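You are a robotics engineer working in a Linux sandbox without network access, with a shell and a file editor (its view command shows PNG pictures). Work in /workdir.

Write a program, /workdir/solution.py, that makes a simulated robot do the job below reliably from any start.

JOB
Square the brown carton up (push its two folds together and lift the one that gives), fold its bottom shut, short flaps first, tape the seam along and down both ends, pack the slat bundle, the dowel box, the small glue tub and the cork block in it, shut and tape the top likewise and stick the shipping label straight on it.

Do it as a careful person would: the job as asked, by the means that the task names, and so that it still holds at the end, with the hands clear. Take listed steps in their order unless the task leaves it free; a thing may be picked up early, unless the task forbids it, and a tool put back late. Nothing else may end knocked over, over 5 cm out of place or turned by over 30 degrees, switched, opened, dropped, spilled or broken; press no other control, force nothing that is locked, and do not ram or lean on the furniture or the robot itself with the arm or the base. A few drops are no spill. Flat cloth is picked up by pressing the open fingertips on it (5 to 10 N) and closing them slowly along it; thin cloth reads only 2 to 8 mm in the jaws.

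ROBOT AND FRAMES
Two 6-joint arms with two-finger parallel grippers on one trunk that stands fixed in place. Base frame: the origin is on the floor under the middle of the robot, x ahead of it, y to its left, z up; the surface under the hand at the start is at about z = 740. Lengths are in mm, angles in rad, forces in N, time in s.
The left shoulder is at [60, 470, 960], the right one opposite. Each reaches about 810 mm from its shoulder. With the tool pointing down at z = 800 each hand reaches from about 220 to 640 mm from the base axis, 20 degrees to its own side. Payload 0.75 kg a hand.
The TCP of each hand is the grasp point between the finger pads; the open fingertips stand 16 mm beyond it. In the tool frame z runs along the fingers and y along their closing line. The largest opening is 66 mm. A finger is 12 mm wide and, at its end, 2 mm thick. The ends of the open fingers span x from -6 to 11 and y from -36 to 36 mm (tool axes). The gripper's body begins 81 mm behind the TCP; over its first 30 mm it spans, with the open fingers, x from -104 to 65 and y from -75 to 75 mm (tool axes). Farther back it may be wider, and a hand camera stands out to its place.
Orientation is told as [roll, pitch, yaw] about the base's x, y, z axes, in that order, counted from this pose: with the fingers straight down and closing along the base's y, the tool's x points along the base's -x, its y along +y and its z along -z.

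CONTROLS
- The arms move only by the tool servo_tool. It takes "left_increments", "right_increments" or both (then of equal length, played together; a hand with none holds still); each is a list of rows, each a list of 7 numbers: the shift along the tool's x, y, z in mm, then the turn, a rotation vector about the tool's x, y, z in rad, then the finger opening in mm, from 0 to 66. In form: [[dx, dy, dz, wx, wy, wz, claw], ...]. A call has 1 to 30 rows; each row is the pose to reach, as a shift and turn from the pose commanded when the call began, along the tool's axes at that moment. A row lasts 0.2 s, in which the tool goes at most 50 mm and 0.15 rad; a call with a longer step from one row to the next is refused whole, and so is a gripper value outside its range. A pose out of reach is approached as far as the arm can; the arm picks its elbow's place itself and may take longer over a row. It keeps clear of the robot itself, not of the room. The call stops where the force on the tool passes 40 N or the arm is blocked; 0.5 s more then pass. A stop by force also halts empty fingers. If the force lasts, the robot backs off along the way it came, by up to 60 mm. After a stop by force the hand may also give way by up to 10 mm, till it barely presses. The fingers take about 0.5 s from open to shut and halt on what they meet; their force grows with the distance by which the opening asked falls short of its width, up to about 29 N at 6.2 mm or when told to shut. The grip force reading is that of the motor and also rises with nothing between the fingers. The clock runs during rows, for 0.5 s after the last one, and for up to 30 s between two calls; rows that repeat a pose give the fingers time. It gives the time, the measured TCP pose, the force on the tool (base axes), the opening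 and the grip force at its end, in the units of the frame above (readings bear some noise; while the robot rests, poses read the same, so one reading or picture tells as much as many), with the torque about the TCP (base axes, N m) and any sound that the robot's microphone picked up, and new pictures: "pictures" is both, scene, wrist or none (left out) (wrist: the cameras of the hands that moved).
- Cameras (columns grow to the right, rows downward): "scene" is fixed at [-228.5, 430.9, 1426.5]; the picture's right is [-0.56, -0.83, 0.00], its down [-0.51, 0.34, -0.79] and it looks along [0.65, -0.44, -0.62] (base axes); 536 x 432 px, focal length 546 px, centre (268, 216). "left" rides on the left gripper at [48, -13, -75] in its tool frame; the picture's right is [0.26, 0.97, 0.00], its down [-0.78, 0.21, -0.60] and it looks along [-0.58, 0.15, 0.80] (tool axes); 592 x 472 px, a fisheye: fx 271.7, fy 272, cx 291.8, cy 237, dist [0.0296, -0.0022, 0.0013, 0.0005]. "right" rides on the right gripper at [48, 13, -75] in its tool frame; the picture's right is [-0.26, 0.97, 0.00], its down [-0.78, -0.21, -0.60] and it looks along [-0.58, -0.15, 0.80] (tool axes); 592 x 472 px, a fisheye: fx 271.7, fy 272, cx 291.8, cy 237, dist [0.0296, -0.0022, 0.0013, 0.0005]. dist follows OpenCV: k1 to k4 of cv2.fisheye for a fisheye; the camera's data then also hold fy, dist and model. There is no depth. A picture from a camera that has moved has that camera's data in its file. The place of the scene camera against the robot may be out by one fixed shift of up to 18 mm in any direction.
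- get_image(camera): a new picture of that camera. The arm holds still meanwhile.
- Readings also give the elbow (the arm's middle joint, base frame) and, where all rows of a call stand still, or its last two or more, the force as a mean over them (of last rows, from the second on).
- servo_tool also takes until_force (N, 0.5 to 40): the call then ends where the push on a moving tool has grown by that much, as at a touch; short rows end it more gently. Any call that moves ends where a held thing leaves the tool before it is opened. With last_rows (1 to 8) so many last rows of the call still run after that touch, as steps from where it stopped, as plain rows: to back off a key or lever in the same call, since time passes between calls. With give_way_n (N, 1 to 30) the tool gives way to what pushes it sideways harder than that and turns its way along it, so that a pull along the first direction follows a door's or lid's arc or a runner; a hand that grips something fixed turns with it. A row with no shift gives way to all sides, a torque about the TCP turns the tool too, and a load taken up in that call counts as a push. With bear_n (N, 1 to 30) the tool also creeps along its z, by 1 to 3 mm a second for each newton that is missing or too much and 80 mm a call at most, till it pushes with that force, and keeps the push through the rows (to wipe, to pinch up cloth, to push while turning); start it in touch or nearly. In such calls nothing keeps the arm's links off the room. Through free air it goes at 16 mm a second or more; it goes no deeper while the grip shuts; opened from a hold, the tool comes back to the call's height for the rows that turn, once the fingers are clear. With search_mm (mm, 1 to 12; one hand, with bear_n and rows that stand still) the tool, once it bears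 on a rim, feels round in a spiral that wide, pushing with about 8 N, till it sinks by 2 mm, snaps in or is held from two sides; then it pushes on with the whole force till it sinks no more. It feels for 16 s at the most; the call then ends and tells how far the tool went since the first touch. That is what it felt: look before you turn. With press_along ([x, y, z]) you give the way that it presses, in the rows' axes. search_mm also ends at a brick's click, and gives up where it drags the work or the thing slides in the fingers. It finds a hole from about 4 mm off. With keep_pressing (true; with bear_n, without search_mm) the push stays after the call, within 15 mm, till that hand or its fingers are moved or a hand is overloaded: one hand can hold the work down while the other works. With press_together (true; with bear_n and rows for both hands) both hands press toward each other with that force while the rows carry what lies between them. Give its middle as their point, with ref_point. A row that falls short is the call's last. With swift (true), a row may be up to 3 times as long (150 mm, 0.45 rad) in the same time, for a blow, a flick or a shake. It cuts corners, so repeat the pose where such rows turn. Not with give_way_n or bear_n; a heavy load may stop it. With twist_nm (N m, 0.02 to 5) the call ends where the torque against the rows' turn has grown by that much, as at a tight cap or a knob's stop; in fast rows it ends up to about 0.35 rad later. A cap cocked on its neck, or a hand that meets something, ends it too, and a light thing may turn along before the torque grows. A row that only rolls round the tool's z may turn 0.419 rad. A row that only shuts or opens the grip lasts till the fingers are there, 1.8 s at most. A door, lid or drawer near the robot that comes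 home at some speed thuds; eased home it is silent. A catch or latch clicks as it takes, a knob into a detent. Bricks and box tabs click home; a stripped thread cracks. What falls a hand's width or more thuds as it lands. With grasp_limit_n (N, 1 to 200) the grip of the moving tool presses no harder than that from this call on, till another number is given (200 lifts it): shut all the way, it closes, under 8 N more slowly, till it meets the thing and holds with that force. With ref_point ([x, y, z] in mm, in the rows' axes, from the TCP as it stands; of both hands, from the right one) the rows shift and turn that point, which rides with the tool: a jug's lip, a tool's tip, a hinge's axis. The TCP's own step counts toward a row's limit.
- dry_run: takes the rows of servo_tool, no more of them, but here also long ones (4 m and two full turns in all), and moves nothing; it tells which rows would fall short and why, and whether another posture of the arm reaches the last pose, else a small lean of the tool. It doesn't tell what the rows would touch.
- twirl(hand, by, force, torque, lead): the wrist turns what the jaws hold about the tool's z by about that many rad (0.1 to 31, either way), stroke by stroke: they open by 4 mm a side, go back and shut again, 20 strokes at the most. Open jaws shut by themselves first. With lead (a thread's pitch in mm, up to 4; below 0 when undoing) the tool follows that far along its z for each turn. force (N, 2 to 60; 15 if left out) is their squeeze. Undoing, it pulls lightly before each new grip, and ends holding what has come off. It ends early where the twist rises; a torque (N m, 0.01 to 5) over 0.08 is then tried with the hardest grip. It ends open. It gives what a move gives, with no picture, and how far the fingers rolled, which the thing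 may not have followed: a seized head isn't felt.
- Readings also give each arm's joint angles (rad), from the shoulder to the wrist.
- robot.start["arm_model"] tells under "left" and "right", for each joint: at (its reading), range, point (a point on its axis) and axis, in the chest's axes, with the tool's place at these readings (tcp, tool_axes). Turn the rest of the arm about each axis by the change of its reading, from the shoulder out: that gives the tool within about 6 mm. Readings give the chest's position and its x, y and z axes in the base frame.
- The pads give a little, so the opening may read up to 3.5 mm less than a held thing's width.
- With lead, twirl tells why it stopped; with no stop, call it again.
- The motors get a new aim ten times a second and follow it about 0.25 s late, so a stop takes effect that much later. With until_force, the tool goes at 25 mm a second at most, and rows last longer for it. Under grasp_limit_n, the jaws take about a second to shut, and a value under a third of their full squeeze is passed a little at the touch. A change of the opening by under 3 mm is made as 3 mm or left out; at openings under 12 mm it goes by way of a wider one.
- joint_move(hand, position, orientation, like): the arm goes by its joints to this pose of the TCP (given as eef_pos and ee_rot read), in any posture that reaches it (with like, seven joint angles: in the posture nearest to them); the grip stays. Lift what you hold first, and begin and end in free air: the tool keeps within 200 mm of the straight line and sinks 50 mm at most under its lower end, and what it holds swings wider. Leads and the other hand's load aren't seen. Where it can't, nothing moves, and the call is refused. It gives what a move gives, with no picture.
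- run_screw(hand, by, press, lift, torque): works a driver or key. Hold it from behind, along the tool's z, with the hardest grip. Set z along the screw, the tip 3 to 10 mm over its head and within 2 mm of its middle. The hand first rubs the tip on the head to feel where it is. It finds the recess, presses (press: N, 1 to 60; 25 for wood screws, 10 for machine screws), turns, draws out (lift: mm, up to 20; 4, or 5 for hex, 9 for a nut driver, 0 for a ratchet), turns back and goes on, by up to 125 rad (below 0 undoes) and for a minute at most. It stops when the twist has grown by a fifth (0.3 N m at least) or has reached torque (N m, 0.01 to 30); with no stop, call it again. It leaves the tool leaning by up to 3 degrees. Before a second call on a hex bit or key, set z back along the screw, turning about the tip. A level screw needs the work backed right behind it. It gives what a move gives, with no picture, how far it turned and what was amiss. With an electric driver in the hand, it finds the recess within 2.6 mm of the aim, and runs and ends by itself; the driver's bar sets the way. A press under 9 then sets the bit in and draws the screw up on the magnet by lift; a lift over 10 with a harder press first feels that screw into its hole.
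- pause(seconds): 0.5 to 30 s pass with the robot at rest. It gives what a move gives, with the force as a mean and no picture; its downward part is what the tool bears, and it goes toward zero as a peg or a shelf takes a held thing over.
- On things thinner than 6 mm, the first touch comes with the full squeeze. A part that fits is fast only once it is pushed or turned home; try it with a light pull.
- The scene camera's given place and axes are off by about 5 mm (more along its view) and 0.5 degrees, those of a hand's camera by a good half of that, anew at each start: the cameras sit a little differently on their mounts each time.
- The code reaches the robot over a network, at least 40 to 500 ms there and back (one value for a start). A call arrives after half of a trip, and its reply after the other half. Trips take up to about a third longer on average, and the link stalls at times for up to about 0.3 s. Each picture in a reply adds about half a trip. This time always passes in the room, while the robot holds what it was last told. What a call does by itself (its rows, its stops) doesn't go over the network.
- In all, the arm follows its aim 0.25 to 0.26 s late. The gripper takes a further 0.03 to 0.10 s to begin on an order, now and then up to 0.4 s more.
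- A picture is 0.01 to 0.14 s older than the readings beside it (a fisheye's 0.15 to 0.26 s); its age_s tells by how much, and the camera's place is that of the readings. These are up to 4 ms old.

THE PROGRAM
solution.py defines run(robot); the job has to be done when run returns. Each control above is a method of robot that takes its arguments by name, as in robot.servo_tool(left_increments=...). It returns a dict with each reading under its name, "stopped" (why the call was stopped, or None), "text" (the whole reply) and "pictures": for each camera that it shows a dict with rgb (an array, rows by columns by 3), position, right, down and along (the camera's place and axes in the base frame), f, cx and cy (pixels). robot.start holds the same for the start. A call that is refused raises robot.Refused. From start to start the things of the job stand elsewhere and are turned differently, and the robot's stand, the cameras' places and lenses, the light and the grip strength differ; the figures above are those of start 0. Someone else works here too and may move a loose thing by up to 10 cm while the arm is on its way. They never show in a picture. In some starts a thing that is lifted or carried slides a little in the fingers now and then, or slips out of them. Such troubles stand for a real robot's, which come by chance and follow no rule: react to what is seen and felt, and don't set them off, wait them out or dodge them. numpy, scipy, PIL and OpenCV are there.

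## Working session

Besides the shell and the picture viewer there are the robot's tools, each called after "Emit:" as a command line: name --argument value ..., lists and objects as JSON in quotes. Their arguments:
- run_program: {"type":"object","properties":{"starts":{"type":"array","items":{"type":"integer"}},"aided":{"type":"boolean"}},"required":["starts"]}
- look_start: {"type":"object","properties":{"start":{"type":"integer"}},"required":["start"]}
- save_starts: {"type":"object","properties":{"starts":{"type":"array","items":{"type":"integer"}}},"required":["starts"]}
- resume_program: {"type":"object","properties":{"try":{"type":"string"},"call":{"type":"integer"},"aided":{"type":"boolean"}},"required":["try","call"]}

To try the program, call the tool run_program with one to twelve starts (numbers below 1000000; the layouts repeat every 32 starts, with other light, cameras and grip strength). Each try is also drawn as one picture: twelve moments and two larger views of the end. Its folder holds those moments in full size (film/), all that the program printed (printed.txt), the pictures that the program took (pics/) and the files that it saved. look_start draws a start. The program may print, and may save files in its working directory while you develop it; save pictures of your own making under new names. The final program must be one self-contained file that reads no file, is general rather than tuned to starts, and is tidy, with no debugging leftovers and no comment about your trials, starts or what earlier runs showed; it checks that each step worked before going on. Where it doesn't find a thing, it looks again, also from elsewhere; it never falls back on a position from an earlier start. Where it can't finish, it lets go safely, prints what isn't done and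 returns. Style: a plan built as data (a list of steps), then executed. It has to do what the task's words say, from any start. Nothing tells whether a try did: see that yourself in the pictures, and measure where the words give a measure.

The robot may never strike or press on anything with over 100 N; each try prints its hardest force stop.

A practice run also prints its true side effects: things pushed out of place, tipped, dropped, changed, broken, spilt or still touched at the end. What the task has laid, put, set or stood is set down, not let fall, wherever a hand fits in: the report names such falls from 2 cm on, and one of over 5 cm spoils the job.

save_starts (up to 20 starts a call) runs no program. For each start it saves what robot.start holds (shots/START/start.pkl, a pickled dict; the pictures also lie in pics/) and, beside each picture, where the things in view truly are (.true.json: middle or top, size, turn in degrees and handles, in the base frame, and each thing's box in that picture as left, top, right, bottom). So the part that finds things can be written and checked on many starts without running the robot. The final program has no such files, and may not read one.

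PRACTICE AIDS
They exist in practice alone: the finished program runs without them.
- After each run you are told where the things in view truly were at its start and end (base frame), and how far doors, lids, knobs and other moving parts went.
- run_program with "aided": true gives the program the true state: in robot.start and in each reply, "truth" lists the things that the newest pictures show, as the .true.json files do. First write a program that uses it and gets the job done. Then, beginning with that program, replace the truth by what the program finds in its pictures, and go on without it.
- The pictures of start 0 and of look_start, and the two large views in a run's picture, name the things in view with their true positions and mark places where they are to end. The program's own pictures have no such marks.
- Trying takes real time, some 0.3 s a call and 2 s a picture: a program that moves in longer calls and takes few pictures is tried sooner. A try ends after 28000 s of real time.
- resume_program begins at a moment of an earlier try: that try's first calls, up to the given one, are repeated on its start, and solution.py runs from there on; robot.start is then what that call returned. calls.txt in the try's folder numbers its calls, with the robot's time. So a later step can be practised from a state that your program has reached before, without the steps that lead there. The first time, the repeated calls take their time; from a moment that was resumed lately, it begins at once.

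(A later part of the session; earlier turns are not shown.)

```bash
cd /workdir && cat src/f_moves.py src/h_state.py src/j_main.py
```

```text
# ---------------------------------------------------------------- hand poses

PACK_LEAN = 25


def attitude(tilt=0.0, lean=0.0, roll=0.0):
    """A hand from above, tilted toward +y, and leaning toward its camera so that the pads' edges lead."""
    return rot(X, -tilt) @ rot(Z, roll) @ DOWN @ rot(Y, -lean)


def finger_at(p, R, side, opening, edge=0.0):
    """The tool pose that puts the tip of the finger on that side at p."""
    return pose(p, R) @ shift(-edge, -np.sign(R[:, 1] @ side) * opening / 2, -TIP)


def on_flap(carton, i, angle, radius, along, R, opening, off=0.0):
    """The waypoint at which the outer fingertip holds a flap at this angle against its crease."""
    hinge, face = carton.hinge(i), rot(X, angle)
    edge = np.interp(face[:, 1] @ R[:, 0], (-0.1, 0.1), (9, -6))
    T = hinge @ finger_at(face @ (along, BOARD / 2 + off, radius), R, Y, opening, edge)
    force = 0.0 if off else (450, 300)[i % 2] / radius * np.clip((angle - carton.flaps[i]) / 25, 0, 1)
    return T, opening, -force * hinge[:3, :3] @ face[:, 1]


def raised(waypoint, height):
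    return (shift(0, 0, height) @ waypoint[0], *waypoint[1:])


def backed(waypoint, distance):
    return waypoint[0] @ shift(0, 0, -distance), waypoint[1], 0 * Z


def watch_paths(arm, target, distance, side):
    """Tool poses from which the hand's camera sees the target from about this side, clear of the fingers."""
    paths = []
    for aside, slope, roll in itertools.product((0, 30, -30, 60, -60), (55, 42, 70), (0, 180, 90, -90)):
        out = rot(Z, heading(side) + aside) @ rot(Y, -slope) @ X
        R = axes(-out, x=-Z) @ rot(Z, roll) @ rot(Y, 12)
        paths.append([(pose(target + distance * out, R) @ shift(-arm.mount[:3, 3]), 66.0)])
    return paths


def lying(ground, corner):
    """The carton on its front wall, whose middle is at the ground pose, with its bottom toward the robot."""
    middle = (0, -WIDTH / 2 * cosd(corner), BOARD + WIDTH / 2 * sind(corner))
    return Carton(ground @ pose(middle, axes(-X, y=Z)), corner)


def ground_of(carton):
    return planar(*carton.walls()[2][0][:2, 3], heading(carton.T[:3, 0]) + 90, TABLE)


def arc_force(angle):
    """The forces inward and downward that raise the right fold and keep the fingertip in its groove."""
    down, moment = np.interp(angle, (12, 32, 58, 95), (2, 6, 9, 10)), np.interp(angle, (12, 32, 95), (200, 400, 550))
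    return ((down * cosd(angle) + moment / WIDTH) / sind(angle), down) if angle < 100 else (0, 5)


def on_low_fold(ground, angle, style, off=0.0, up=0.0):
    """The waypoint at which closed fingers bar the way of the left fold: at first on the table, then in its groove."""
    inward, down = arc_force(angle)
    height, weight = (1, 6) if angle < 30 else (3.5, 0)
    T = ground @ tip_at((0, LENGTH / 2 + 2 + off, height + up), attitude(np.interp(angle, (45, 85), (32, 45)), *style))
    return T, 0.0, (off == 0) * (-(inward + 0.3 * down) * ground[:3, 1] - weight * Z)


def on_high_fold(ground, angle, style, off=0.0, up=0.0):
    """The waypoint at which the pad of the outer finger bears on the lying carton's right fold."""
    inward, down = arc_force(angle)
    fold = (0, -LENGTH / 2 - 2 - WIDTH * cosd(angle) - off, 4 + WIDTH * sind(angle) + up)
    T = ground @ finger_at(fold, attitude(-np.interp(angle, (0, 100), (15, 40)), *style), -Y, 66)
    return T, 66.0, (off == 0) * (inward * ground[:3, 1] - down * Z)


def squaring_paths(stages):
    """For the left and the right hand, ways to take the lying carton through these ground poses and corner angles."""
    lows, highs = [], []
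    barred, end = [stage for stage in stages[1:] if stage[1] < 100], stages[-1][0]
    for style in itertools.product((0, 12, -12, 24, -24), (0, 180)):
        lows.append([on_low_fold(*stages[0], style, 8, up) for up in (45, 0)]
                    + [on_low_fold(*stage, style) for stage in barred]
                    + [on_low_fold(*barred[-1], style, *away) for away in ((45, 18), (100, 55), (170, 90))])
        highs.append([on_high_fold(*stages[0], style, 8, up) for up in (45, 0)]
                     + [on_high_fold(*stage, style) for stage in (*stages[1:], (end, 120), (end, 104))]
                     + [on_high_fold(end, angle, style, 0.1, up) for angle, up in ((104, 0), (95, 2), (88, 20), (84, 70))])
    return lows, highs


def short_flap_paths(carton, i, angles):
    paths = []
    for spin, roll in itertools.product((0, 20, -20), (0, 180)):
        def at(angle, off=0.0):
            tilt, normal = np.interp(angle, (0, 45), (22, 28)), rot(X, angle)[:, 1]
            R = rot(normal, np.interp(angle, (0, 60), (spin, 0))) @ attitude(tilt, 7, roll)
            return on_flap(carton, i, angle, 58, 0, R, 28.0, off)

        paths.append([raised(at(angles[0], 9), 25), at(angles[0], 8), *map(at, angles)])
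    return paths


def lever_paths(carton, i):
    """Astride a long flap, one fingertip folds the near short flap down; then the hand tips the long flap over it."""
    paths, side, rest = [], 1 - i, carton.flaps[3]
    for leans in ((30, 44), (38, 44)) if i == 0 else ((30, 30), (22, 22), (36, 38)):
        def at(angle, inward, tilt, opening, off=0.0):
            radial, normal = vec(sind(angle), 0, cosd(angle)), vec(-cosd(angle), 0, sind(angle))
            tip = vec(-LENGTH / 2 - 2, -inward, -BOARD) + 36 * radial + (2 + off) * normal
            force = 0.0 if off else 8 * np.clip((angle - rest) / 25, 0, 1)
            R = attitude(-tilt, np.interp(tilt, (0, 44), leans), 90 * i)
            return carton.hinge(i) @ finger_at(tip * (side, 1, 1), R, -Y, opening, 9), opening, -force * Z

        paths.append([raised(at(rest, 22, 0, 44.0, 6), height) for height in (80, 40)]
                     + [at(rest, 12, 0, 26.0, 8), *(at(angle, 12, 0, 26.0) for angle in np.linspace(rest, 94, 4)),
                        at(94, 11, 10, 16.0), at(94, 9, 25, 12.0), at(94, 8, 44 + i, 12.0)])
    return paths


def front_flap_paths(carton, angles):
    """Ways to fold the front flap right opposite the other hand, so that the carton does not turn."""
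    return [[raised(on_flap(carton, 2, angles[0], 54, 66, R, 0.0, 14), height) for height in (20, 0)]
            + [on_flap(carton, 2, angle, 54 - aside, 66 - aside, R, 0.0)
               for angle, aside in zip(angles, np.interp(angles, (50, 90), (0, 18)))]
            for R in (attitude(10, 48, -60), attitude(25, 45, -60), attitude(10, 55, -80), attitude(10, 42, -45))]


def back_flap_paths(carton, angles):
    """Ways to fold the back flap that end with a fingertip on either side of the seam."""
    paths = []
    for first, last in itertools.product((0, 20, -20, 35, -35), (0, -20)):
        def at(angle, off=0.0):
            spin, tilt = np.interp(angle, (20, 80), (first, last)), np.interp(angle, (0, 45, 90), (22, 30, 22))
            return on_flap(carton, 0, angle, 60, -70, rot(rot(X, angle)[:, 1], spin) @ attitude(tilt), 30.0, off=off)

        hold = carton.T @ tip_at((-74, 0, HEIGHT / 2 + 5), attitude(0, 30))
        paths.append([raised(at(angles[0], 12), 30), at(angles[0], 10), *map(at, angles),
                      (hold, 32.0, -9 * Z), (hold, 32.0, -18 * Z)])
    return paths


def pin_paths(carton):
    """Ways for closed fingers to pin the shut carton to the table, beside the tape's track."""
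    return [[(carton.T @ finger_at((-15, 60, HEIGHT / 2 + height), rot(Z, side) @ attitude(0, 44), Y, 0, 9),
              0.0, -force * Z) for height, force in ((30, 0), (2, 0), (2, 16))] for side in (-90, -70, -110, -50)]


def gun_paths(T):
    holds = [T @ turn(Z, yaw, GUN_HOLD[:3, 3]) @ GUN_HOLD for yaw in (0, 4, -4, 8, -8, 12, -12)]
    return [[(shift(0, 0, height) @ hold, 44.0) for height in (110, 30, 0)] for hold in holds]


def roller_at(carton, grip, x, z, tilt, push_x=0.0, push_z=0.0):
    """The waypoint that puts the roller at this place in the seam's plane and undoes half of the gun's droop."""
    R = axes(-Y, x=vec(sind(tilt), 0, -cosd(tilt))) @ blend(GUN_HOLD, inv(grip), 0.5)[:3, :3]
    return carton.T @ pose((x, 0, z), R) @ shift(-apply(grip, ROLLER)), 0.0, carton.T[:3, :3] @ (push_x, 0, push_z)


def pinch_paths(cartons, bend):
    """Ways to carry the carton through these poses by one of its long flaps, which at first is bent outward."""
    paths = []
    for spin, i, side in itertools.product((0, 20, -20, 35, -35, 45, -45), (0, 2), (1, -1)):
        hold = pose((0.6 * spin, 0, FLAP - 20), rot(Y, spin) @ axes(-Z, y=side * Y))
        flaps = [carton.hinge(i) @ turn(X, carton.flaps[i]) for carton in cartons]
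        poses = [T @ hold for T in (flaps[0] @ turn(X, -bend, hold[:3, 3]), *flaps[1:])]
        paths.append([(poses[0] @ shift(0, 0, -58), 32.0), *((T, 0.0) for T in poses),
                      (poses[-1] @ shift(0, 0, -70), 32.0)])
    return paths


def squeeze_path(cartons, side, opening, slant, roll=None):
    """Fingertips on a long wall while the carton turns over. They grip only when square to it: then they roll along."""
    path = []
    for n, carton in enumerate(cartons):
        stage, out = min(n, len(cartons) - 1 - n), side * carton.T[:3, 1]
        way = slant[0] * Z + slant[1] * np.cross(out, Z)
        if roll is None:
            R = axes(-out - way, x=Z)
        else:
            R = axes(-out - way * (stage < 2), x=carton.T[:3, 2]) @ rot(Z, roll)
        tip = apply(carton.T, -30 * Z) + out * (WIDTH / 2 + BOARD + 1) + (16 * out + 25 * Z) * (stage == 0)
        path.append((tip_at(tip - R[:, 0] * 9 * (roll is None), R), opening, -13.0 * (stage > 0) * out))
    return path


def shove_paths(cartons):
    """Ways for both fingertips to push the shut carton through these poses by its front wall."""
    return [[(carton.T @ tip_at((0, -WIDTH / 2 - off, up), rot(Y, spin) @ attitude(-tilt, 0, roll)), 66.0)
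             for carton, off, up in zip(cartons, (30, 30, 11, 11), (80, 0, 0, 0))]
            for spin, tilt, roll in itertools.product((0, 25, -25), (20, 32), (90, -90))]


def top_hold(name, lean, offset=0.0):
    """The tool pose, in an item's axes, that holds it by its sides."""
    return tip_at((offset, 0, SIZES[name][2] / 2 - 15), attitude(0, lean))


def grasp_paths(name, T, lean, askew, offset=0.0):
    """Ways down to an item; the hand may come so many degrees askew, since the item then turns into the grip."""
    paths = []
    skews = itertools.product((0, 8, -8, 16, -16, 23, -23), (0, 10, -10))
    skews = sorted((skew for skew in skews if norm(skew) <= askew), key=norm)
    for (tilt, yaw), side in itertools.product(skews, range(0, 360, 30 if name == "tub" else 180)):
        hold = T @ turn(Z, side) @ pose((offset, 0, 0), rot(Z, yaw) @ rot(X, tilt)) @ top_hold(name, lean)
        paths.append([(shift(0, 0, height) @ hold, 66.0) for height in (75, 28, 0)])
    return paths


def stow_path(carton, name, column, row, below, offset):
    """The way into the carton: a long item enters end first, and the hand's rail tilts clear of the short flap."""
    path = []
    for height in (175 - below, 130, 100, 80, 55, 25, 0):
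        pitch = np.interp(height, (50, 100), (0, 30)) * (name == "slat")
        inward = 0.25 * pitch or np.interp(height + below, (70, 150), (0, row))
        rest = BOARD * 1.5 - HEIGHT / 2 + below + SIZES[name][2] / 2
        spot = carton.T @ shift(column, inward - row, rest + 5 + height) @ turn(Y, -column / 5.5) @ turn(Z, -90)
        path.append((spot @ top_hold(name, PACK_LEAN - pitch, offset), 0.0))
    return path


def label_holds():
    """Tool poses, in the label's axes, that pinch the end that overhangs the feeder's bar."""
    return [tip_at((-26 * sind(side), -42 - 11.5 * sind(side) ** 2, 0), rot(Z, -side) @ rot(X, -slope) @ axes(Y, y=up * Z))
            @ shift(-2.5, 0, 0)
            for slope in (15, 25, 33) for side in (0, 30, -30, 55, -55, 80, -80, -95) for up in (1, -1)]


def label_paths(T, holds):
    """Ways in to the label's end from the side and then straight up with it."""
    return [[(shift(-40 * unit((T @ hold)[:3, 2] * (1, 1, 0))) @ T @ hold, 26.0), (T @ hold, 26.0),
             (shift(0, 0, 90) @ T @ hold, 0.0)] for hold in holds]


def press_paths(T, spots):
    """Ways to press both fingertips on each of these spots of the label."""
    return [[(T @ tip_at((x, y, height), R) @ shift(-6, 0, 0), 22.0, -force * Z)
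             for x, y in spots for height, force in ((14, 0), (1, 0), (1, 14), (1, 14), (1, 0), (14, 0))]
            for R in (attitude(0, lean, roll) for lean in (8, 30, 45) for roll in (0, 180, -45, 135, -90, 90, 45, -135))]


# ---------------------------------------------------------------- what is known

RESTING = vec(12, 12, 2, 0.2, 0.2, 7)
ALOFT = vec(10, 10, 10, 4, 4, 6)
STOWED = vec(8, 8, 4, 3, 3, 6)
IN_HAND = vec(6, 1.5, 6, 2, 6, 2)
SEEN, SURE = 0.28, 0.36


def upright(T, height):
    return planar(*T[:2, 3], heading(T[:, 0]), height)


class Job:
    """The robot, and where the carton and the other things were last seen."""

    def __init__(self, link):
        self.robot = Robot(link)
        self.carton, self.mishaps, self.views = None, [], []
        self.things, self.homes = {}, {}
        self.held, self.first_grips, self.ways_back = {}, {}, {}
        self.tints, self.ground, self.bare = {}, None, None

    def find_all(self, views):
        """Finds the table's colour, height and extent, and the things on it; tells whether all were seen."""
        grid = ground_grid(*TABLE_AREA, 10).reshape(-1, 3)
        bare = (abs(grid - (480, 0, TABLE)) < (170, 600, 1)).all(1)
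        for arm in (*self.robot.arms, None):
            own = [view for view in views if view.arm is arm]
            if arm is None:
                bare &= colour_map([view for view in views if view.arm], grid, "table") > 0.8
            self.tints[arm] = table_tint(own, grid[bare])
            for view in own:
                classify(view, self.tints[view.arm])
        found = {}
        for name in ("leaflet", "carton", "gun", "feeder", *SIZES):
            _, share, found[name] = best(fit_thing(views, name, T, RESTING + 6 * np.eye(6)[2])
                                         for T in search(views, LOOKS[name]))
            print('  F', name, round(share, 2), end='')  #dev
            if share < SEEN:
                return False
        self.robot.level(np.median([TABLE + LOOKS[name][0] - T[2, 3] for name, T in found.items()]) * Z)
        found = {name: upright(T, TABLE + LOOKS[name][0]) for name, T in found.items()}
        for name in ("carton", "leaflet"):
            found[name] = found[name] @ turn(Z, 180 * (found[name][0, 0] < 0), LOOKS[name][1][0][1])
        self.carton, self.things = lying(found.pop("carton"), 2), found
        corners = np.concatenate([apply(T, CORNERS * size) for T, size in self.boxes()])
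        self.ground = cv2.convexHull(np.float32(corners[:, :2]))
        report_all(self, views)  #dev
        return True

    def boxes(self, without=None):
        return [box for name, T in self.things.items() if name != without for box in boxes_of(name, T)]

    def scene(self, carton=None, without=None):
        work = boxes_of(without, self.things[without]) if without in self.things else []
        return Scene((carton or self.carton).boxes() + work, self.boxes(without))

    def look(self, arm=None, balls=loaded_balls):
        view = self.robot.look(arm)
        view.robot_balls = np.concatenate([balls(one, one.joints + one.offset, one.width) for one in self.robot.arms])
        return view

    def glance(self, *arms, balls=loaded_balls):
        """Pictures from these hands and from the scene camera; balls tells what may be in their way."""
        return [classify(self.look(arm, balls), self.tints[arm]) for arm in (None, *arms)]

    def observe(self, *expected, spread=RESTING, corner=4, flaps=0):
        """Finds the carton near one of these states, of which the first is the likeliest.

        Corner and flaps tell by how many degrees these angles are in doubt.
        """
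        views = self.views = self.glance(*self.robot.arms)
        screens = self.boxes()
        spread, expected = np.r_[spread, corner, np.ones(4) + flaps], expected or [self.carton]

        def match(carton, T):
            score, share, found = fit_carton(views, carton.changed(T=T), spread, screens)
            return score + 15 * (carton is expected[0]), share, found

        fits = [match(carton, carton.T) for carton in expected]
        for carton in expected if best(fits)[1] < 0.5 else ():
            T, size = carton.hull()
            looks = T[2, 3] - TABLE, [(CARD, (0, 0, level * size[2]), size * (1, 1, 0)) for level in (-0.4, 0, 0.4)]
            fits += [match(carton, moved @ inv(T) @ carton.T)
                     for moved in search(views, looks, T, np.arange(-35, 36, 7), screens)]
        _, share, carton = best(fits)
        report_carton(self, views, expected, best(fits))  #dev
        require(share > SURE, "the carton is not where it should be")
        self.carton = carton.folded(90, 90, 90) if carton.shut else carton
        return self.carton

    def spot(self, name, views, anywhere=False):
        """Looks for a thing near its last place; tells whether the views show it."""
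        near, screens = self.things[name], [self.carton.hull(), *self.boxes(name)]
        turns = np.zeros(1) if name == "tub" else np.arange(-82.5, 91, 7.5)
        guesses = search(views, LOOKS[name], None if anywhere else near, turns, screens)
        guesses = [upright(near, TABLE + LOOKS[name][0]), *guesses]
        score, share, T = best(fit_thing(views, name, T, RESTING, screens) for T in guesses)
        report_thing(self, name, score, share, T)  #dev
        found = share > (SEEN if gap(T, guesses[0])[0] < 8 else SURE)
        if found:
            self.things[name] = T
        return found

    def hold(self, arm, name, grip):
        """Notes that the hand holds a thing at this pose in the tool's axes."""
        balls = box_balls(SIZES[name]) if name in SIZES else dict(gun=GUN_BALLS, label=LABEL_BALLS)[name]
        self.things.pop(name, None)
        self.held[arm], arm.load, arm.cargo = (name, grip), (WEIGHTS[name], grip[:3, 3]), placed(grip, balls)

    def see_grip(self, arm):
        """Sees how the held thing has slid and turned between the pads, and gives its pose in the tool's axes."""
        (name, grip), views = self.held[arm], self.glance(arm, balls=arm_balls)
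        score, share, T = fit_thing(views, name, arm.now @ grip, IN_HAND, self.carton.boxes())
        report_grip(self, arm, score, share, T)  #dev
        if share > SURE:
            slid = inv(arm.now @ grip) @ T
            self.hold(arm, name, grip @ pose(slid[:3, 3] * (X + Z), from_rotvec(rotvec(slid) * Y)))
        return self.held[arm][1]

    def let_go(self, arm, waypoint):
        name, grip = self.held.pop(arm)
        arm.load, arm.cargo = (0.0, 0 * Z), arm.cargo[:0]
        if name != "label":
            self.things[name] = arm.aim @ grip
        self.robot.go(arm, waypoint, hold=3)
        return name


# ---------------------------------------------------------------- plan

SHUTTING = [put_back, slide_to_work, fold_short_flaps, tuck_front_flap, fold_front_flap, fold_back_flap, take_gun,
            tape_seam, put_back, check_tape]
PLAN = [
    ("find the things", [survey]),
    ("make room for the carton", [put_back, make_room]),
    ("square the carton up", [square_up, stand_up]),
    ("shut and tape the bottom", SHUTTING),
    ("turn the carton over", [park, turn_over, park]),
    ("pack the slat bundle", [partial(pack, name="slat")]),
    ("pack the dowel box", [partial(pack, name="dowel")]),
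    ("pack the glue tub", [partial(pack, name="tub")]),
    ("pack the cork block", [partial(pack, name="cork")]),
    ("shut and tape the top", SHUTTING),
    ("stick the label on", [park, take_label, tack_label]),
    ("press the label on", [press_label]),
    ("tidy up", [park, return_gun, park]),
]
TRIES = 4


def let_go_of_all(job):
    """Takes the hands off the work; what they still hold stays in them."""
    robot = job.robot
    for arm in robot.arms:
        if arm in job.held and arm.width < GRIP_WIDTHS.get(job.held[arm][0], 0) - 10:
            name = job.let_go(arm, 66.0)
            job.things[name] = upright(job.things[name], TABLE + LOOKS[name][0])
    robot.move({arm: [0 * Z] for arm in robot.arms})
    for arm in robot.arms:
        if arm not in job.held:
            arm.load = (0.0, 0 * Z)
            robot.go(arm, max(arm.opening, 32.0), hold=2)
            withdraw(robot, arm, 50)
        withdraw(robot, arm, 80, Z)


def start_afresh(job):
    """After a mishap, takes the hands away and finds out how the carton and the other things are now."""
    let_go_of_all(job)
    if job.carton:
        park(job)
        for arm in job.robot.arms:
            watch(job, arm, job.carton.T[:3, 3], 380)
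        job.observe(*job.mishaps, corner=8, flaps=40 * (job.carton.T[2, 2] > 0.9 and not job.mishaps))
        views = job.glance(*job.robot.arms)
        for name in set(job.things) - {"leaflet"}:
            job.spot(name, views)


def succeeds(job, title, steps):
    try:
        for step in steps:
            step(job)
    except Failure as failure:
        print(f"Trying to {title}: {failure}.")
        return False
    return True


def run(robot):
    job = Job(robot)
    for n, (title, steps) in enumerate(PLAN):
        if not any(succeeds(job, title, [start_afresh] * (attempt > 0) + steps) for attempt in range(TRIES)):
            succeeds(job, "let go", [let_go_of_all, put_back])
            print("Not done:", "; ".join(title for title, _ in PLAN[n:]))
            return
```

```bash
cd /workdir && sed -n 1,360p src/i_steps.py
```

```text
# ---------------------------------------------------------------- steps

WORK_PLACE = planar(392, -65, -33)
PACK_PLACE = planar(388, 28, -26)
SURVEY = [(0.77, -0.03, 1.59, -0.14, 0.86, 0.88), (1.37, -0.2, 2.03, -1.02, 1.28, -1.73),
          (-0.17, 0.7, 0.85, 0.93, 1.87, -1.22), (-0.09, 0.35, 1.66, 1.17, 1.0, -1.04),
          (-0.44, -0.2, 2.4, 1.33, 1.08, -1.23), (-0.15, 0.55, 1.68, 1.53, 1.42, 1.19),
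          (0.7, 0.15, 1.98, 1.29, -0.57, 2.6), (0.45, 0.1, 2.22, -1.01, -0.53, 2.23),
          (0.6, 0.45, 1.1, 0, 1.4, 0.6), (0.85, 0.3, 1.3, 0, 1.6, 0.85), (0, 0.45, 1.1, 0, 1.45, 0),
          (0, 0.1, 1.55, 0, 1.55, 0)]

# For each item: its place along the carton and toward its front, the height of what lies below, the grip's offset.
SLOTS = dict(slat=(-42, 0, 0, 36), dowel=(42, 26, 0, 10), tub=(-42, 36, 30, 0), cork=(42, 26, 34, 10))


def survey(job):
    """Looks around from many postures, which shows both how the arms truly stand and where the things are."""
    robot, views = job.robot, []
    for arm in robot.arms:
        robot.jump(arm, HOME)
    for aside in (0, 0.15, -0.15):
        for posture in (*SURVEY, HOME):
            robot.swing({arm: [posture + aside * vec(0, 0, 0, 0, 0, 4)] for arm in robot.arms}, hold=3)
            views += [job.look(arm) for arm in robot.arms]
        views.append(job.look())
        if calibrate(robot, views) > 150 and job.find_all(views):
            return
        views.clear()
    raise Failure("not all things are to be seen")


def reach(job, options, cartons=(), without=None, enough=20.0):
    """Chooses a path for each arm and takes the hands to their first waypoints; gives the numbers of the paths."""
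    robot = job.robot
    idle = [arm for arm in robot.arms if arm not in options]
    scenes = [job.scene(carton, without) for carton in cartons or [job.carton]]
    margin, picks = choose(options, scenes, *idle, enough=enough)
    print("  pick", round(margin, 1), *[f"{a.name[0]}{v[0]}" for a, v in (picks or {}).items()])  #dev
    if margin < float(os.environ.get('EX', -2)): explain(options, scenes, *idle)  #dev
    if margin < -2:
        raise Failure("the hands cannot get there")
    for arm, (number, postures) in picks.items():
        if arm.opening != options[arm][number][0][1]:
            robot.go(arm, options[arm][number][0][1])
        travel(robot, arm, postures[0], job.scene())
    robot.settle(*picks, within=3)
    return {arm: number for arm, (number, _) in picks.items()}


def enter(job, arm, paths, **how):
    """Takes one hand to the start of the best of these paths, and gives that path."""
    return paths[reach(job, {arm: paths}, **how)[arm]]


def approach(job, ways, **how):
    """Takes the hands to the carton, looks at it again and gives their paths for where it is now.

    For a carton, ways gives the paths that are open to each arm and the states that it goes through.
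    """
    for _ in range(4):
        planned = job.carton
        numbers = reach(job, *ways(planned), **how)
        if near(job.observe().T, planned.T):
            options = ways(job.carton)[0]
            return {arm: options[arm][number] for arm, number in numbers.items()}
    raise Failure("the carton does not stay in its place")


def margin_of(job, options, cartons=(None,), without=None, enough=20.0):
    return choose(options, [job.scene(carton, without) for carton in cartons], enough=enough)[0]


def near(A, B, distance=14, angle=5):
    return max(gap(A, B) / vec(distance, angle)) < 1


def park(job, *arms):
    for arm in arms or job.robot.arms:
        if abs(arm.q - HOME).max() > 0.1:
            travel(job.robot, arm, HOME, job.scene())


def part(paths, first, last=None):
    return {arm: path[first:last] for arm, path in paths.items()}


def withdraw(robot, arm, distance=60, way=None):
    """Ends a push and draws the hand back, or the given way, as far as the arm easily can."""
    way = -arm.aim[:3, 2] if way is None else way
    poses = (shift(d * way) @ arm.aim for d in np.linspace(distance, 8, 8))
    robot.go(arm, 0 * Z, next((T for T in poses if continued(arm, arm.q, T) is not None), arm.aim), step=15, hold=1)


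def watch(job, arm, target, distance=330, side=None):
    """Points the hand's camera at the target from this side, or else from the shoulder's, if the arm can."""
    paths = watch_paths(arm, target, distance, arm.shoulder - target if side is None else side)
    if arm.load[0] < 0.01 and choose({arm: paths}, [job.scene()], job.robot.other(arm))[0] > 10:
        enter(job, arm, paths)
        job.robot.go(arm, arm.aim)


def locate(job, arm, name):
    """Where a thing is now; if it is not seen at once, the hand goes to look for it."""
    last = job.things[name][:3, 3]
    for n, target in enumerate([None, last, *(last + rot(Z, a) @ (120 * X) for a in (0, 120, 240))]):
        if n:
            watch(job, arm, target)
        if job.spot(name, job.glance(arm), anywhere=n > 1):
            return job.things[name]
    raise Failure(f"the {name} is not to be seen")


def at_work(height=HEIGHT / 2 + FLAP):
    return shift(0, 0, TABLE + height) @ WORK_PLACE


def at_packing():
    return Carton(shift(0, 0, TABLE + HEIGHT / 2 + 2) @ PACK_PLACE, 90, [0] * 4 + [90] * 4)


def work_room():
    """Balls that fill the room on the table in which the carton is going to stand."""
    return np.concatenate([placed(shift(0, 0, TABLE + 20) @ T, box_balls(vec(LENGTH + 14, WIDTH + 14, 40)))
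                           for T in (WORK_PLACE, PACK_PLACE)])


def free_spot(job, name, taken, middle, yaws, rating):
    """A pose for the thing on the table, away from all else and from the taken balls, that is rated well."""
    T, balls = job.things[name], np.concatenate([placed(T, box_balls(np.maximum(size, 30))) for T, size in boxes_of(name, np.eye(4))])
    solids, spots = Solids([job.carton.hull(), *job.boxes(name)]), []
    for x, y, _ in ground_grid(middle, (160, 240), 25).reshape(-1, 3):
        if x > 335 and cv2.pointPolygonTest(job.ground, (x, y), True) > 25:
            for spot in (planar(x, y, yaw, T[2, 3]) for yaw in yaws):
                room = min(solids.distance(placed(spot, balls)), Solids(boxes_of(name, spot)).distance(taken), 45)
                spots.append((room - norm(vec(x, y) - middle) / 12, room, spot))
    rated = ((min(room - 15, rating(spot)), spot) for _, room, spot in sorted(spots, key=lambda s: -s[0])[:50])
    margin, spot = max(rated, key=lambda r: r[0], default=(-np.inf, None))
    print('  spot', name, round(margin, 1), spot is not None and (spot[:2, 3].round(), round(heading(spot[:, 0]))))  #dev
    require(margin > -10, f"there is no free spot for the {name}")
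    return spot


def move_item(job, name, taken):
    """Puts an item where it is out of the way and can be taken the way it is packed."""
    arm = job.robot.left
    T = locate(job, arm, name)

    def margin(T, lean, askew):
        return margin_of(job, {arm: grasp_paths(name, T, lean, askew)}, without=name, enough=8) - askew / 4

    lean, askew = max(itertools.product((35, 43, 50, 24, 12), (0, 13, 19, 26)), key=lambda style: margin(T, *style))
    print('  style', lean, askew)  #dev
    spot = free_spot(job, name, taken, (470, 380), range(0, 180, 45),
                     lambda T: min(margin(T, lean, 0), packing_margin(job, name, T, 0)))
    pick(job, arm, name, lambda T: grasp_paths(name, T, lean, askew), top_hold(name, lean))
    set_down(job, arm, grasp_paths(name, shift(0, 0, 2) @ spot, lean, 0))
    locate(job, arm, name)


def packing_margin(job, name, T, askew):
    paths = grasp_paths(name, T, PACK_LEAN, askew, SLOTS[name][3])
    return margin_of(job, {job.robot.left: paths}, [at_packing()], name, enough=8)


def make_room(job):
    """Moves what lies where the carton is going to stand, or where the hands must get at its folds."""
    left, right = job.robot.arms
    hands = [hand_balls(*on_fold(ground_of(job.carton), 2, (0, 0), 10)[:2]) for on_fold in (on_low_fold, on_high_fold)]
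    taken = np.concatenate([work_room() + (0, 0, 0, 12), *hands])

    def in_the_way(name):
        return Solids(boxes_of(name, job.things[name])).distance(taken) < 8

    def gun_margin(T):
        return min(margin_of(job, {right: gun_paths(T)}, [carton], "gun", 10) for carton in (job.carton, Carton(at_work(), 90)))

    for name in filter(in_the_way, SIZES):
        move_item(job, name, taken)
    if in_the_way("gun") or gun_margin(job.things["gun"]) < 5:
        before_label = placed(job.things["feeder"], np.array([(0, -130, 0, 40)]))
        spot = free_spot(job, "gun", np.r_[taken, before_label], (540, -350), range(-45, 46, 15), gun_margin)
        take_gun(job)
        set_down(job, right, gun_paths(spot))
        locate(job, right, "gun")
    park(job)


def break_open(job, paths):
    """Pushes the folds together and lifts the right one, which gives only if it is pushed between its two boards."""
    robot, ground = job.robot, ground_of(job.carton) @ shift(8 * Y)
    (left, low), (right, high) = ((arm, paths[arm][1][0]) for arm in robot.arms)
    inward = ground[:3, 1]

    def squeeze(force):
        robot.move({left: [-force * inward - 7 * Z], right: [force * inward]}, hold=4)

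    robot.move({left: [shift(0, 0, 14) @ low], right: [shift(0, 0, 5) @ high]}, step=12, hold=2)
    robot.settle(left, right)
    robot.move({left: [(low, -7 * Z)], right: [(shift(0, 0, -10) @ high, -4 * Z)]}, step=4, hold=4)
    level = right.now[2, 3] + 8
    print('  touch', round(left.now[2, 3] - low[2, 3], 1), round(right.now[2, 3] - high[2, 3] + 9.2, 1))  #dev
    if left.now[2, 3] < low[2, 3] + 5 and level < high[2, 3] + 4:
        start = shift(0, 0, level - high[2, 3]) @ high
        robot.go(right, (start, 0 * Z), shift(16 * inward) @ start, step=5, hold=2)
        for _ in range(3):
            if abs(level - right.now[2, 3]) > 0.4:
                robot.go(right, shift((level - right.now[2, 3]) * Z + inward) @ right.aim, hold=1)
        squeeze(9)
        print('  contact', round(right.now[2, 3] - level, 1), round((right.now - high - left.now + low)[:3, 3] @ inward, 1))  #dev
        if abs(right.now[2, 3] - level - 0.5) < 2.2 and (right.now - high - left.now + low)[:3, 3] @ inward < 27:
            robot.go(right, shift(0, 0, 24) @ right.aim, step=4, hold=1)
            for force in (18, 23):
                squeeze(force - 3)
                squeeze(force)
                if job.observe(lying(ground, 12), lying(ground @ turn(X, -4, LENGTH / 2 * Y), 2), corner=3).corner > 7:
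                    return True
            squeeze(9)
            robot.go(right, shift(0, 0, -22) @ right.aim, step=4)
    robot.move({arm: [0 * Z, paths[arm][1], paths[arm][0]] for arm in robot.arms}, step=10)
    return False


def square_up(job):
    """Opens the lying carton well past square, since its creases spring back. Meanwhile it slides to the right."""
    robot = job.robot
    left, right = robot.arms
    if job.carton.corner > 75:
        return
    flat = job.carton.corner < 7
    angles = [a for a in (20, 32, 45, 58, 70, 82, 92, 105, 117, 129, 140) if a > job.carton.corner + 5]

    def ways(carton, slide):
        ground = ground_of(carton)
        stages = [(ground, 2 if flat else carton.corner)]
        stages += [(ground @ shift(0, 8 - np.interp(a, (max(angles[0], 32), 92), (0, slide)), 0), a) for a in angles]
        cartons = [lying(*stage) for stage in (stages[0], *stages)]
        cartons += [lying(stages[-1][0], angle) for angle in (120, 104, 104, 95, 88, 84)]
        return dict(zip(robot.arms, squaring_paths(stages))), cartons

    slide = max((130, 170, 90, 210, 50, 0),
                key=lambda slide: margin_of(job, *ways(job.carton, slide)) - abs(slide - 130 * flat) / 20)
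    print('  slide', slide)  #dev
    for _ in range(5):
        paths = approach(job, lambda carton: ways(carton, slide))
        end = ground_of(ways(job.carton, slide)[1][-1])
        if not flat:
            robot.move(part(paths, 0, 2), step=10, hold=2)
            robot.settle(left, right)
        if not flat or break_open(job, paths):
            break
        job.observe(lying(ground_of(job.carton), 2))
    else:
        raise Failure("the fold does not give")
    job.mishaps = [*(lying(end, corner) for corner in (84, 2, 20, 40, 62)), lying(ground_of(job.carton), 2)]
    last = len(paths[left]) - 3
    robot.move(part(paths, 2, last), step=7, hold=2)
    robot.move({left: [0 * Z], right: [-16 * Z + 2 * end[:3, 1]]}, hold=2)
    rel(job, '95', left, right)  #dev
    robot.go(left, *paths[left][last:], step=15)
    robot.go(right, *paths[right][last:-6], step=8, hold=6)
    robot.go(right, *paths[right][-6:], step=7, hold=2)
    require(job.observe(*job.mishaps, corner=7).corner > 75, "the carton springs back")


def stand_up(job):
    """Stands the lying carton on its top flaps at the work place."""
    if job.carton.T[2, 2] < 0.5:
        stages = ((0.15, 70), (0.4, 100), (0.7, 90), (1, 45), (1, 2))
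        carry(job, [shift(0, 0, height) @ blend(job.carton.T, at_work(), t) for t, height in stages], bend=14)


def carry(job, poses, bend=0):
    """Pinches a long flap with the hand that is better placed and takes the carton through these poses."""
    robot = job.robot

    def ways(carton, arm):
        cartons = [carton.changed(T=T) for T in (carton.T, carton.T, *poses, poses[-1])]
        return {arm: pinch_paths(cartons[1:-1], bend)}, cartons

    arm = max(robot.arms, key=lambda arm: margin_of(job, *ways(job.carton, arm)))
    park(job, robot.other(arm))
    path = approach(job, lambda carton: ways(carton, arm))[arm]
    job.mishaps = [job.carton, job.carton.changed(T=poses[-1])]
    robot.go(arm, path[0], path[1][0], step=15, hold=2)
    robot.go(arm, 0.0, hold=4)
    arm.load = (0.05, 0 * Z)
    robot.go(arm, *path[2:-2], step=14, hold=2)
    grip = inv(job.observe(job.carton.changed(T=poses[-2]), spread=ALOFT).T) @ arm.aim
    robot.go(arm, poses[-2] @ grip, step=10)
    robot.go(arm, poses[-1] @ grip, step=8, hold=2)
    arm.load = (0.0, 0 * Z)
    robot.go(arm, path[-1][1], hold=3)
    withdraw(robot, arm, 70)
    job.observe(job.carton.changed(T=poses[-1]))
    job.mishaps = []


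def slide_to_work(job):
    goal = at_work(job.carton.T[2, 3] - TABLE)
    if not near(job.carton.T, goal) and not job.carton.trapped:
        carry(job, [blend(job.carton.T, goal, t) for t in (0.5, 1)])
        require(near(job.carton.T, goal, 25, 8), "the carton is not at the work place")


def fold_short_flaps(job):
    """Creases both short flaps; the right hand stays on the far one."""
    robot, angles = job.robot, np.linspace(0, 93, 9)
    left, right = robot.arms
    if job.carton.trapped:
        return

    def ways(carton):
        carton = carton.changed(corner=90)
        return ({left: short_flap_paths(carton, 3, angles), right: short_flap_paths(carton, 1, angles)},
                [carton.folded(angle) for angle in (0, 0, *angles)])

    paths = approach(job, ways)
    robot.move(paths, step=7)
    robot.call("pause", seconds=15)
    robot.go(left, *paths[left][-2:-5:-1], (paths[left][-5][0], 0 * Z), backed(paths[left][-5], 40), step=10, hold=1)
    carton = job.carton.changed(corner=np.clip(job.carton.corner, 87, 93))
    flaps = job.observe(carton.folded(94, *carton.flaps[[0, 2]], 55), flaps=(3, 25, 3, 25)).flaps
    require(flaps[1] > 75 and flaps[3] > 30, "the short flaps are not folded")


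def lever(job, i):
    """Tips a long flap over the short ones with the left hand; gives a function that takes the hand away again."""
    robot, left = job.robot, job.robot.left

    def ways(carton):
        return {left: lever_paths(carton, i)}, [carton.folded(90, *(angle, -5)[::1 - i]) for angle in [0] * 7 + [35] * 3]

    path, hinge = approach(job, ways)[left], job.carton.hinge(i)
    robot.go(left, *path, step=6, hold=2)

    def leave():
        moved = job.carton.hinge(i) @ inv(hinge)
        robot.go(left, *((moved @ T, opening, 0 * Z) for T, opening, _ in path[-2:-5:-1] + path[2::-1]), step=8)

    return leave


def tuck_front_flap(job):
    """Bends the front flap a little over the far short flap, if the carton's skew lets that rise into its way."""
    if job.carton.corner > 89 and not job.carton.trapped:
        leave = lever(job, 2)
        job.robot.call("pause", seconds=15)
        job.observe(job.carton.folded(96, job.carton.flaps[0], 38))
        leave()
        job.observe(job.carton.folded(96, job.carton.flaps[0], 13, 68), flaps=(3, 3, 8, 10))


def fold_front_flap(job):
    """Folds the front flap and holds it down; meanwhile the tipped back flap keeps the short flaps from rising."""
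    robot = job.robot
    left, right = robot.arms
    if job.carton.shut:
        return
```

```bash
cd /workdir && sed -n 361,700p src/i_steps.py
```

```text
    leave = None if job.carton.trapped else lever(job, 0)
    if leave:
        withdraw(robot, right, 40)
        outcomes = (job.carton.folded(far, back, job.carton.flaps[2], 92) for far, back in ((88, 33), (55, 25), (55, 5)))
        flaps = job.observe(*outcomes, flaps=(4, 3, 3, 0)).flaps
        require(flaps[0] > 18 and flaps[1] > 70, "the back flap does not keep the short flaps down")
    angles = np.linspace(job.carton.flaps[2], 90, 10)

    def ways(carton):
        return {right: front_flap_paths(carton, angles)}, [carton.folded(90, 35, a) for a in (*angles[[0, 0]], *angles)]

    path = approach(job, ways)[right]
    robot.move({right: path, left: [left.push - bool(leave) * push * (1, 1, 0) for _, _, push in path]}, step=7)
    robot.go(right, -22 * Z)
    outcomes = (job.carton.folded(90, job.carton.flaps[0], angle) for angle in (90, angles[0]))
    require(job.observe(*outcomes, flaps=(3, 0, 3, 0)).flaps[2] > 75, "the front flap does not go down")
    if leave:
        leave()
        job.carton = job.carton.folded(90, 13, 90)


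def fold_back_flap(job):
    """Folds the back flap; then the left hand holds both long flaps down."""
    robot, angles = job.robot, np.linspace(max(job.carton.flaps[0] - 13, 0), 90, 10)
    left, right = robot.arms
    if job.carton.shut:
        look_at_tape(job)
        return

    def ways(carton):
        return ({left: back_flap_paths(carton.folded(90, angles[0]), angles)},
                [carton.folded(90, a, 90) for a in (*angles[[0, 0]], *angles, 90, 90)])

    paths = approach(job, ways)
    paths[right] = [right.push - push * (1, 1, 0) for _, _, push in paths[left]]
    robot.move(paths, step=7, hold=2)
    withdraw(robot, right)
    outcomes = (job.carton.folded(90, *angles) for angles in ((90, 90), (90, 50), (50, 90), (50, 50), (13, 50)))
    require(job.observe(*outcomes, flaps=(3, 0, 3, 0)).shut, "the long flaps do not stay down")
    job.bare = np.ones(len(TAPE_TRACK), bool)


def pick(job, arm, name, ways, hold):
    """Takes a thing up; ways gives the paths down to it, and hold is the tool's pose in the thing's axes."""
    robot = job.robot
    for _ in range(7):
        if arm in job.held:
            return
        T = locate(job, arm, name)
        path = enter(job, arm, ways(T), without=name, enough=10)
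        if not job.spot(name, job.glance(arm)) or not near(job.things[name], T):
            continue
        job.homes.setdefault(name, job.things[name])
        path = job.ways_back[arm] = [(job.things[name] @ inv(T) @ tool, opening) for tool, opening in path]
        for waypoint in path[1:]:
            robot.go(arm, waypoint, step=12, hold=2)
            robot.settle(arm)
        robot.go(arm, 0.0, hold=6, grasp_limit_n=SQUEEZES[name])
        print('  grip', name, arm.width, arm.squeeze, (arm.now - arm.aim)[:3, 3].round(1))  #dev
        job.hold(arm, name, inv(hold))
        job.first_grips[arm] = inv(hold)
        try:
            if abs(arm.width - GRIP_WIDTHS[name]) < 7:
                robot.go(arm, path[1][0], path[0][0], step=10, hold=1)
                continue
        except Slip:
            pass
        job.let_go(arm, path[0][1])
        robot.go(arm, path[0])
    raise Failure(f"the {name} does not stay in the hand")


def set_down(job, arm, paths, opening=None):
    """Lowers what the hand holds along one of these paths, lets go of it and returns the way it came."""
    robot = job.robot
    path = enter(job, arm, [[(T, 0.0) for T, _ in path] for path in paths], enough=10)
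    slid = path[-1][0][:3, :3] @ (job.first_grips[arm] @ inv(job.see_grip(arm)))[:3, 3]
    poses = [shift(slid) @ T for T, _ in path]
    robot.go(arm, *poses[:-1], step=15, hold=2)
    robot.settle(arm)
    robot.go(arm, poses[-1], step=6, hold=2)
    print('  down', I(slid), '|', I((arm.now - arm.aim)[:3, 3]))  #dev
    job.let_go(arm, opening or paths[0][0][1])
    robot.go(arm, *poses[-2::-1], step=15, hold=1, grasp_limit_n=200)


def put_back(job):
    """Sets what the hands hold down where they took it."""
    for arm in list(job.held):
        set_down(job, arm, [job.ways_back[arm]])


def take_gun(job):
    pick(job, job.robot.right, "gun", gun_paths, GUN_HOLD)


def pin(job):
    """The left hand pins the shut carton to the table, out of the gun's way."""
    left = job.robot.left
    job.robot.go(left, *approach(job, lambda carton: ({left: pin_paths(carton)}, ()))[left], step=8, hold=1)


def guide_roller(job, *places):
    """Takes the gun's roller through these places; gives what is heard meanwhile."""
    robot, right = job.robot, job.robot.right
    robot.heard = ""
    robot.go(right, *(roller_at(job.carton, job.held[right][1], *place) for place in places), step=5, hold=3)
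    if not right.push.any():
        robot.settle(right, within=3)
    'DRY' in globals() or print('  s', I(places[-1]), '|', I((right.now - right.aim)[:3, 3] @ job.carton.T[:3, :3]), right.width, robot.heard.replace('heard: ', ' '))  #dev
    return robot.heard


def lay_tape(job, start, end, push, rips):
    """Presses tape on from one place of the roller to another, harder each time until it is heard to unroll."""
    start, end, push = vec(*start), vec(*end), vec(*push)
    off, heard = np.r_[-12 * unit(push), 0], ""
    for force in (push, 1.25 * push, 1.5 * push):
        guide_roller(job, start + off)
        job.observe()
        job.see_grip(job.robot.right)
        guide_roller(job, start + off)
        heard += guide_roller(job, start, (*start, *force), (*end, *force))
        guide_roller(job, end, end + off)
        if heard.count("rip") >= rips:
            break


def tape_seam(job):
    """Tapes up the far wall, along the seam and down the near wall, and tips the gun onto its blade."""
    robot, bare = job.robot, job.bare
    left, right = robot.arms
    if not left.push.any():
        pin(job)
    outline = [(145, -8, -9), (130, 72, 0), (35, 59, 10)]
    enter(job, right, [[roller_at(job.carton, job.held[right][1], *place) for place in outline]])
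    lay_tape(job, (126, -8, -9), (126, 40, -9), (-10, 0), bare[:2].sum())
    guide_roller(job, (134, 72, 0))
    lay_tape(job, (94, 59, 8), (28, 59, 10), (0, -14), bare[2:5].sum())
    withdraw(robot, left)
    pin(job)
    lay_tape(job, (28, 59, 10), (-106, 59, 12), (0, -14), bare[5:9].sum())
    guide_roller(job, (-134, 68, 45))
    lay_tape(job, (-126, 42, 67), (-126, 0, 67), (8, 0), bare[9:].sum())
    guide_roller(job, (-126, 2, 67), (-126, 2, 67, 8))
    cut = any("snap" in guide_roller(job, (-126, 2, tilt, force)) for tilt, force in ((46, 8), (40, 10), (34, 13)))
    away = (-150, 0, 40), (-145, 85, 36), (60, 120, 10)
    robot.go(right, *(roller_at(job.carton, job.held[right][1], *place) for place in away), step=12)
    withdraw(robot, left)
    require(cut or not bare.all(), "the tape is not cut")


def look_at_tape(job):
    """Looks at the seam from both ends and notes where it is still bare."""
    job.bare = True
    for aside in (0, 0.6, -0.6):
        for arm, x in zip(job.robot.arms, (-1, 1)):
            watch(job, arm, apply(job.carton.T, (x * LENGTH / 2, 0, 30)), 260, job.carton.T[:3, :3] @ (x, aside, 0))
        carton = job.observe()
        contrast = tape_contrast(job.views, carton)
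        print('  tape', I(contrast))  #dev
        job.bare &= contrast < 24
        if not job.bare.any():
            break


def check_tape(job):
    look_at_tape(job)
    require(not job.bare.any(), "the tape does not cover the whole seam")


def turn_over(job):
    """Squeezes the carton between both hands, rolls it over and sets it on its bottom at the packing place."""
    robot = job.robot
    left, right = robot.arms
    if job.carton.flaps[4] > 45:
        return
    air, goal = planar(420, 0, -24, TABLE + 220), shift(0, 0, 1) @ at_packing().T @ turn(Y, 180)

    def ways(carton, sense):
        rolls = [air @ turn(Y, sense * angle, -30 * Z) for angle in range(0, 181, 30)]
        poses = [carton.T, carton.T, blend(shift(0, 0, 40) @ carton.T, air, 0.2), *rolls, shift(0, 0, 50) @ goal, goal, goal]
        cartons = [carton.changed(T=T) for T in poses]
        return {left: [squeeze_path(cartons, 1, 0.0, (0.7, aside)) for aside in (0, 0.3, -0.3)],
                right: [squeeze_path(cartons, -1, 32.0, slant, -sense * roll)
                        for slant in ((0.08, 0.04), (0.12, 0), (0.09, 0.1)) for roll in (90, 105, 120, 75, -90)]}, cartons

    sense = max((1, -1), key=lambda sense: margin_of(job, *ways(job.carton, sense)))
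    paths = approach(job, lambda carton: ways(carton, sense), enough=12)
    job.mishaps = [job.carton.changed(T=goal).turned_over().turned_round(), job.carton]
    robot.move({arm: [path[0], path[1][0], *np.linspace(0 * Z, path[1][2], 8)] for arm, path in paths.items()}, step=6, hold=2)
    robot.move(part(paths, 2, -1), step=10, hold=2)
    robot.move({arm: [*np.linspace(arm.push, 0 * Z, 8), path[-1]] for arm, path in paths.items()}, step=8, hold=1)
    for arm in robot.arms:
        withdraw(robot, arm)
    require(job.observe(*job.mishaps).flaps[4] > 45, "the carton has not turned over")
    job.mishaps = []


def lies_inside(job, name):
    """Whether the item is seen in the carton, below its rim."""
    views, carton = job.glance(*job.robot.arms), job.carton
    (height, parts), guesses = LOOKS[name], [job.things[name]]
    for below in (5, 37):
        guesses += search(views, (height + below, parts), carton.T, np.arange(-82.5, 91, 7.5), carton.boxes())
    fits = [fit_thing(views, name, T, STOWED, carton.boxes()) for T in guesses]
    inside = [match for match in fits if (abs((inv(carton.T) @ match[2])[:3, 3]) < (95, 60, 25)).all()]
    print('  in', name, round(best(inside)[1], 2), inside and I((inv(carton.T) @ best(inside)[2])[:3, 3]))  #dev
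    return best(inside)[1] > 0.45


def pack(job, name):
    left, offset = job.robot.left, SLOTS[name][3]
    if name in job.things and name in job.homes and lies_inside(job, name):
        del job.things[name]
        return
    if name in job.things and packing_margin(job, name, locate(job, left, name), 13) < 2:
        move_item(job, name, work_room())
    pick(job, left, name, lambda T: grasp_paths(name, T, PACK_LEAN, 13, offset), top_hold(name, PACK_LEAN, offset))
    path = approach(job, lambda carton: ({left: [stow_path(carton, name, *SLOTS[name])]}, ()), enough=10)[left]
    set_down(job, left, [path], min(left.width + 14, 66.0))
    peek(job, name)  #dev
    require(lies_inside(job, name), f"the {name} is not in the carton")
    del job.things[name]


def label_places(carton):
    return [carton.T @ planar(0, -34, yaw, HEIGHT / 2 + 2) for yaw in (90, -90)]


def take_label(job):
    robot, right = job.robot, job.robot.right
    holds = [hold for hold in label_holds()
             if any(margin_of(job, {right: label_paths(T, [hold])}) > 6 for T in label_places(job.carton))]
    for _ in range(5):
        if right in job.held:
            return
        T = locate(job, right, "feeder")
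        number = reach(job, {right: label_paths(T, holds)}, without="feeder", enough=10)[right]
        job.spot("feeder", job.glance(right))
        if near(job.things["feeder"], T):
            path = job.ways_back[right] = label_paths(job.things["feeder"], holds)[number]
            for waypoint in path[:2]:
                robot.go(right, waypoint, step=10, hold=2)
                robot.settle(right)
            robot.go(right, 0.0, hold=5)
            job.hold(right, "label", inv(holds[number]))
            robot.go(right, path[2], step=6, hold=2)
            watch(job, right, T[:3, 3], 280)
            wrong, seen = colour_misses(job.glance(right)[1:], boxes_of("label", T), ["white"], ())
            print('  feeder', wrong, seen)  #dev
            if wrong[0] < 0.6 * seen[0]:
                job.let_go(right, 26.0)
    raise Failure("the label does not come off the feeder")


def see_label(job, T):
    """The pose of the label that lies on the carton near T, if it is seen there."""
    views = job.glance(*job.robot.arms, balls=arm_balls)
    guesses = [T, *search(views, (T[2, 3] - TABLE, LOOKS["label"][1]), T, np.arange(-42, 43, 6))]
    _, share, seen = best(fit_thing(views, "label", guess, STOWED) for guess in guesses)
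    print('  label', round(share, 2), I((inv(T) @ seen)[:3, 3]), I(np.degrees(rotvec(inv(T) @ seen))))  #dev
    return upright(seen, T[2, 3]) if share > SURE else None


def tack_label(job):
    """Lays the label on straight; the left hand tacks it down before the right one lets go."""
    robot = job.robot
    left, right = robot.arms
    grip = job.held[right][1]

    def ways(carton):
        return {right: [[(T, 0.0) for T, _ in path[::-1]] for place in label_places(carton)
                        for path in label_paths(shift(0, 0, 6) @ place, [inv(grip)])]}, ()

    watch(job, left, job.carton.T[:3, 3], 380)
    (above, _), (down, _), (out, _) = approach(job, ways)[right]
    place, seen = shift(0, 0, -6) @ down @ grip, None
    for _ in range(3):
        if seen is not None:
            above, down, out = place @ inv(seen) @ (above, down, out)
        robot.go(right, above, down, step=6, hold=2)
        robot.settle(right)
        seen = see_label(job, place)
        if seen is None or near(seen, place, 9, 3):
            break
    right.cargo = right.cargo[:0]
    tack = enter(job, left, press_paths(place, [(0, 25)]))
    robot.go(left, *tack[:4], step=6, hold=2)
    job.let_go(right, (shift(0, 0, 5) @ down, 12.0))
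    robot.go(right, shift(0, 0, 5) @ out, step=6)
    robot.go(left, *tack[4:], step=6)


def press_label(job):
    robot, place = job.robot, label_places(job.carton)[1]
    left, right = robot.arms
    watch(job, right, place[:3, 3], 400)
    spots = list(itertools.product((-18, 18), range(-44, 45, 22)))
    robot.go(left, *enter(job, left, press_paths(place, spots)), step=8)
    withdraw(robot, left)
    peek(job, 'label')  #dev
    place = label_places(job.observe())[1]
    seen = see_label(job, place)
    require(seen is not None and near(seen, place, 25, 8), "the label is not straight on the carton")


def return_gun(job):
    """Puts the gun where it lay at first, having pushed the carton away from there."""
    robot, right = job.robot, job.robot.right
    if right not in job.held and near(locate(job, right, "gun"), job.homes["gun"], 25, 12):
        return
    put_back(job)
    goal = at_work(job.carton.T[2, 3] - TABLE) @ shift(0, 140, 0)

    def ways(carton):
        cartons = [carton.changed(T=blend(carton.T, goal, t)) for t in (0, 0, 0, 1)]
        return {right: shove_paths(cartons)}, cartons

    if not near(job.carton.T, goal, 50, 90):
        robot.move(approach(job, ways), step=10)
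        withdraw(robot, right)
        job.observe(job.carton.changed(T=goal))
    take_gun(job)
    set_down(job, right, gun_paths(job.homes["gun"]))
    require(near(locate(job, right, "gun"), job.homes["gun"], 25, 12), "the gun is not in its place")
```

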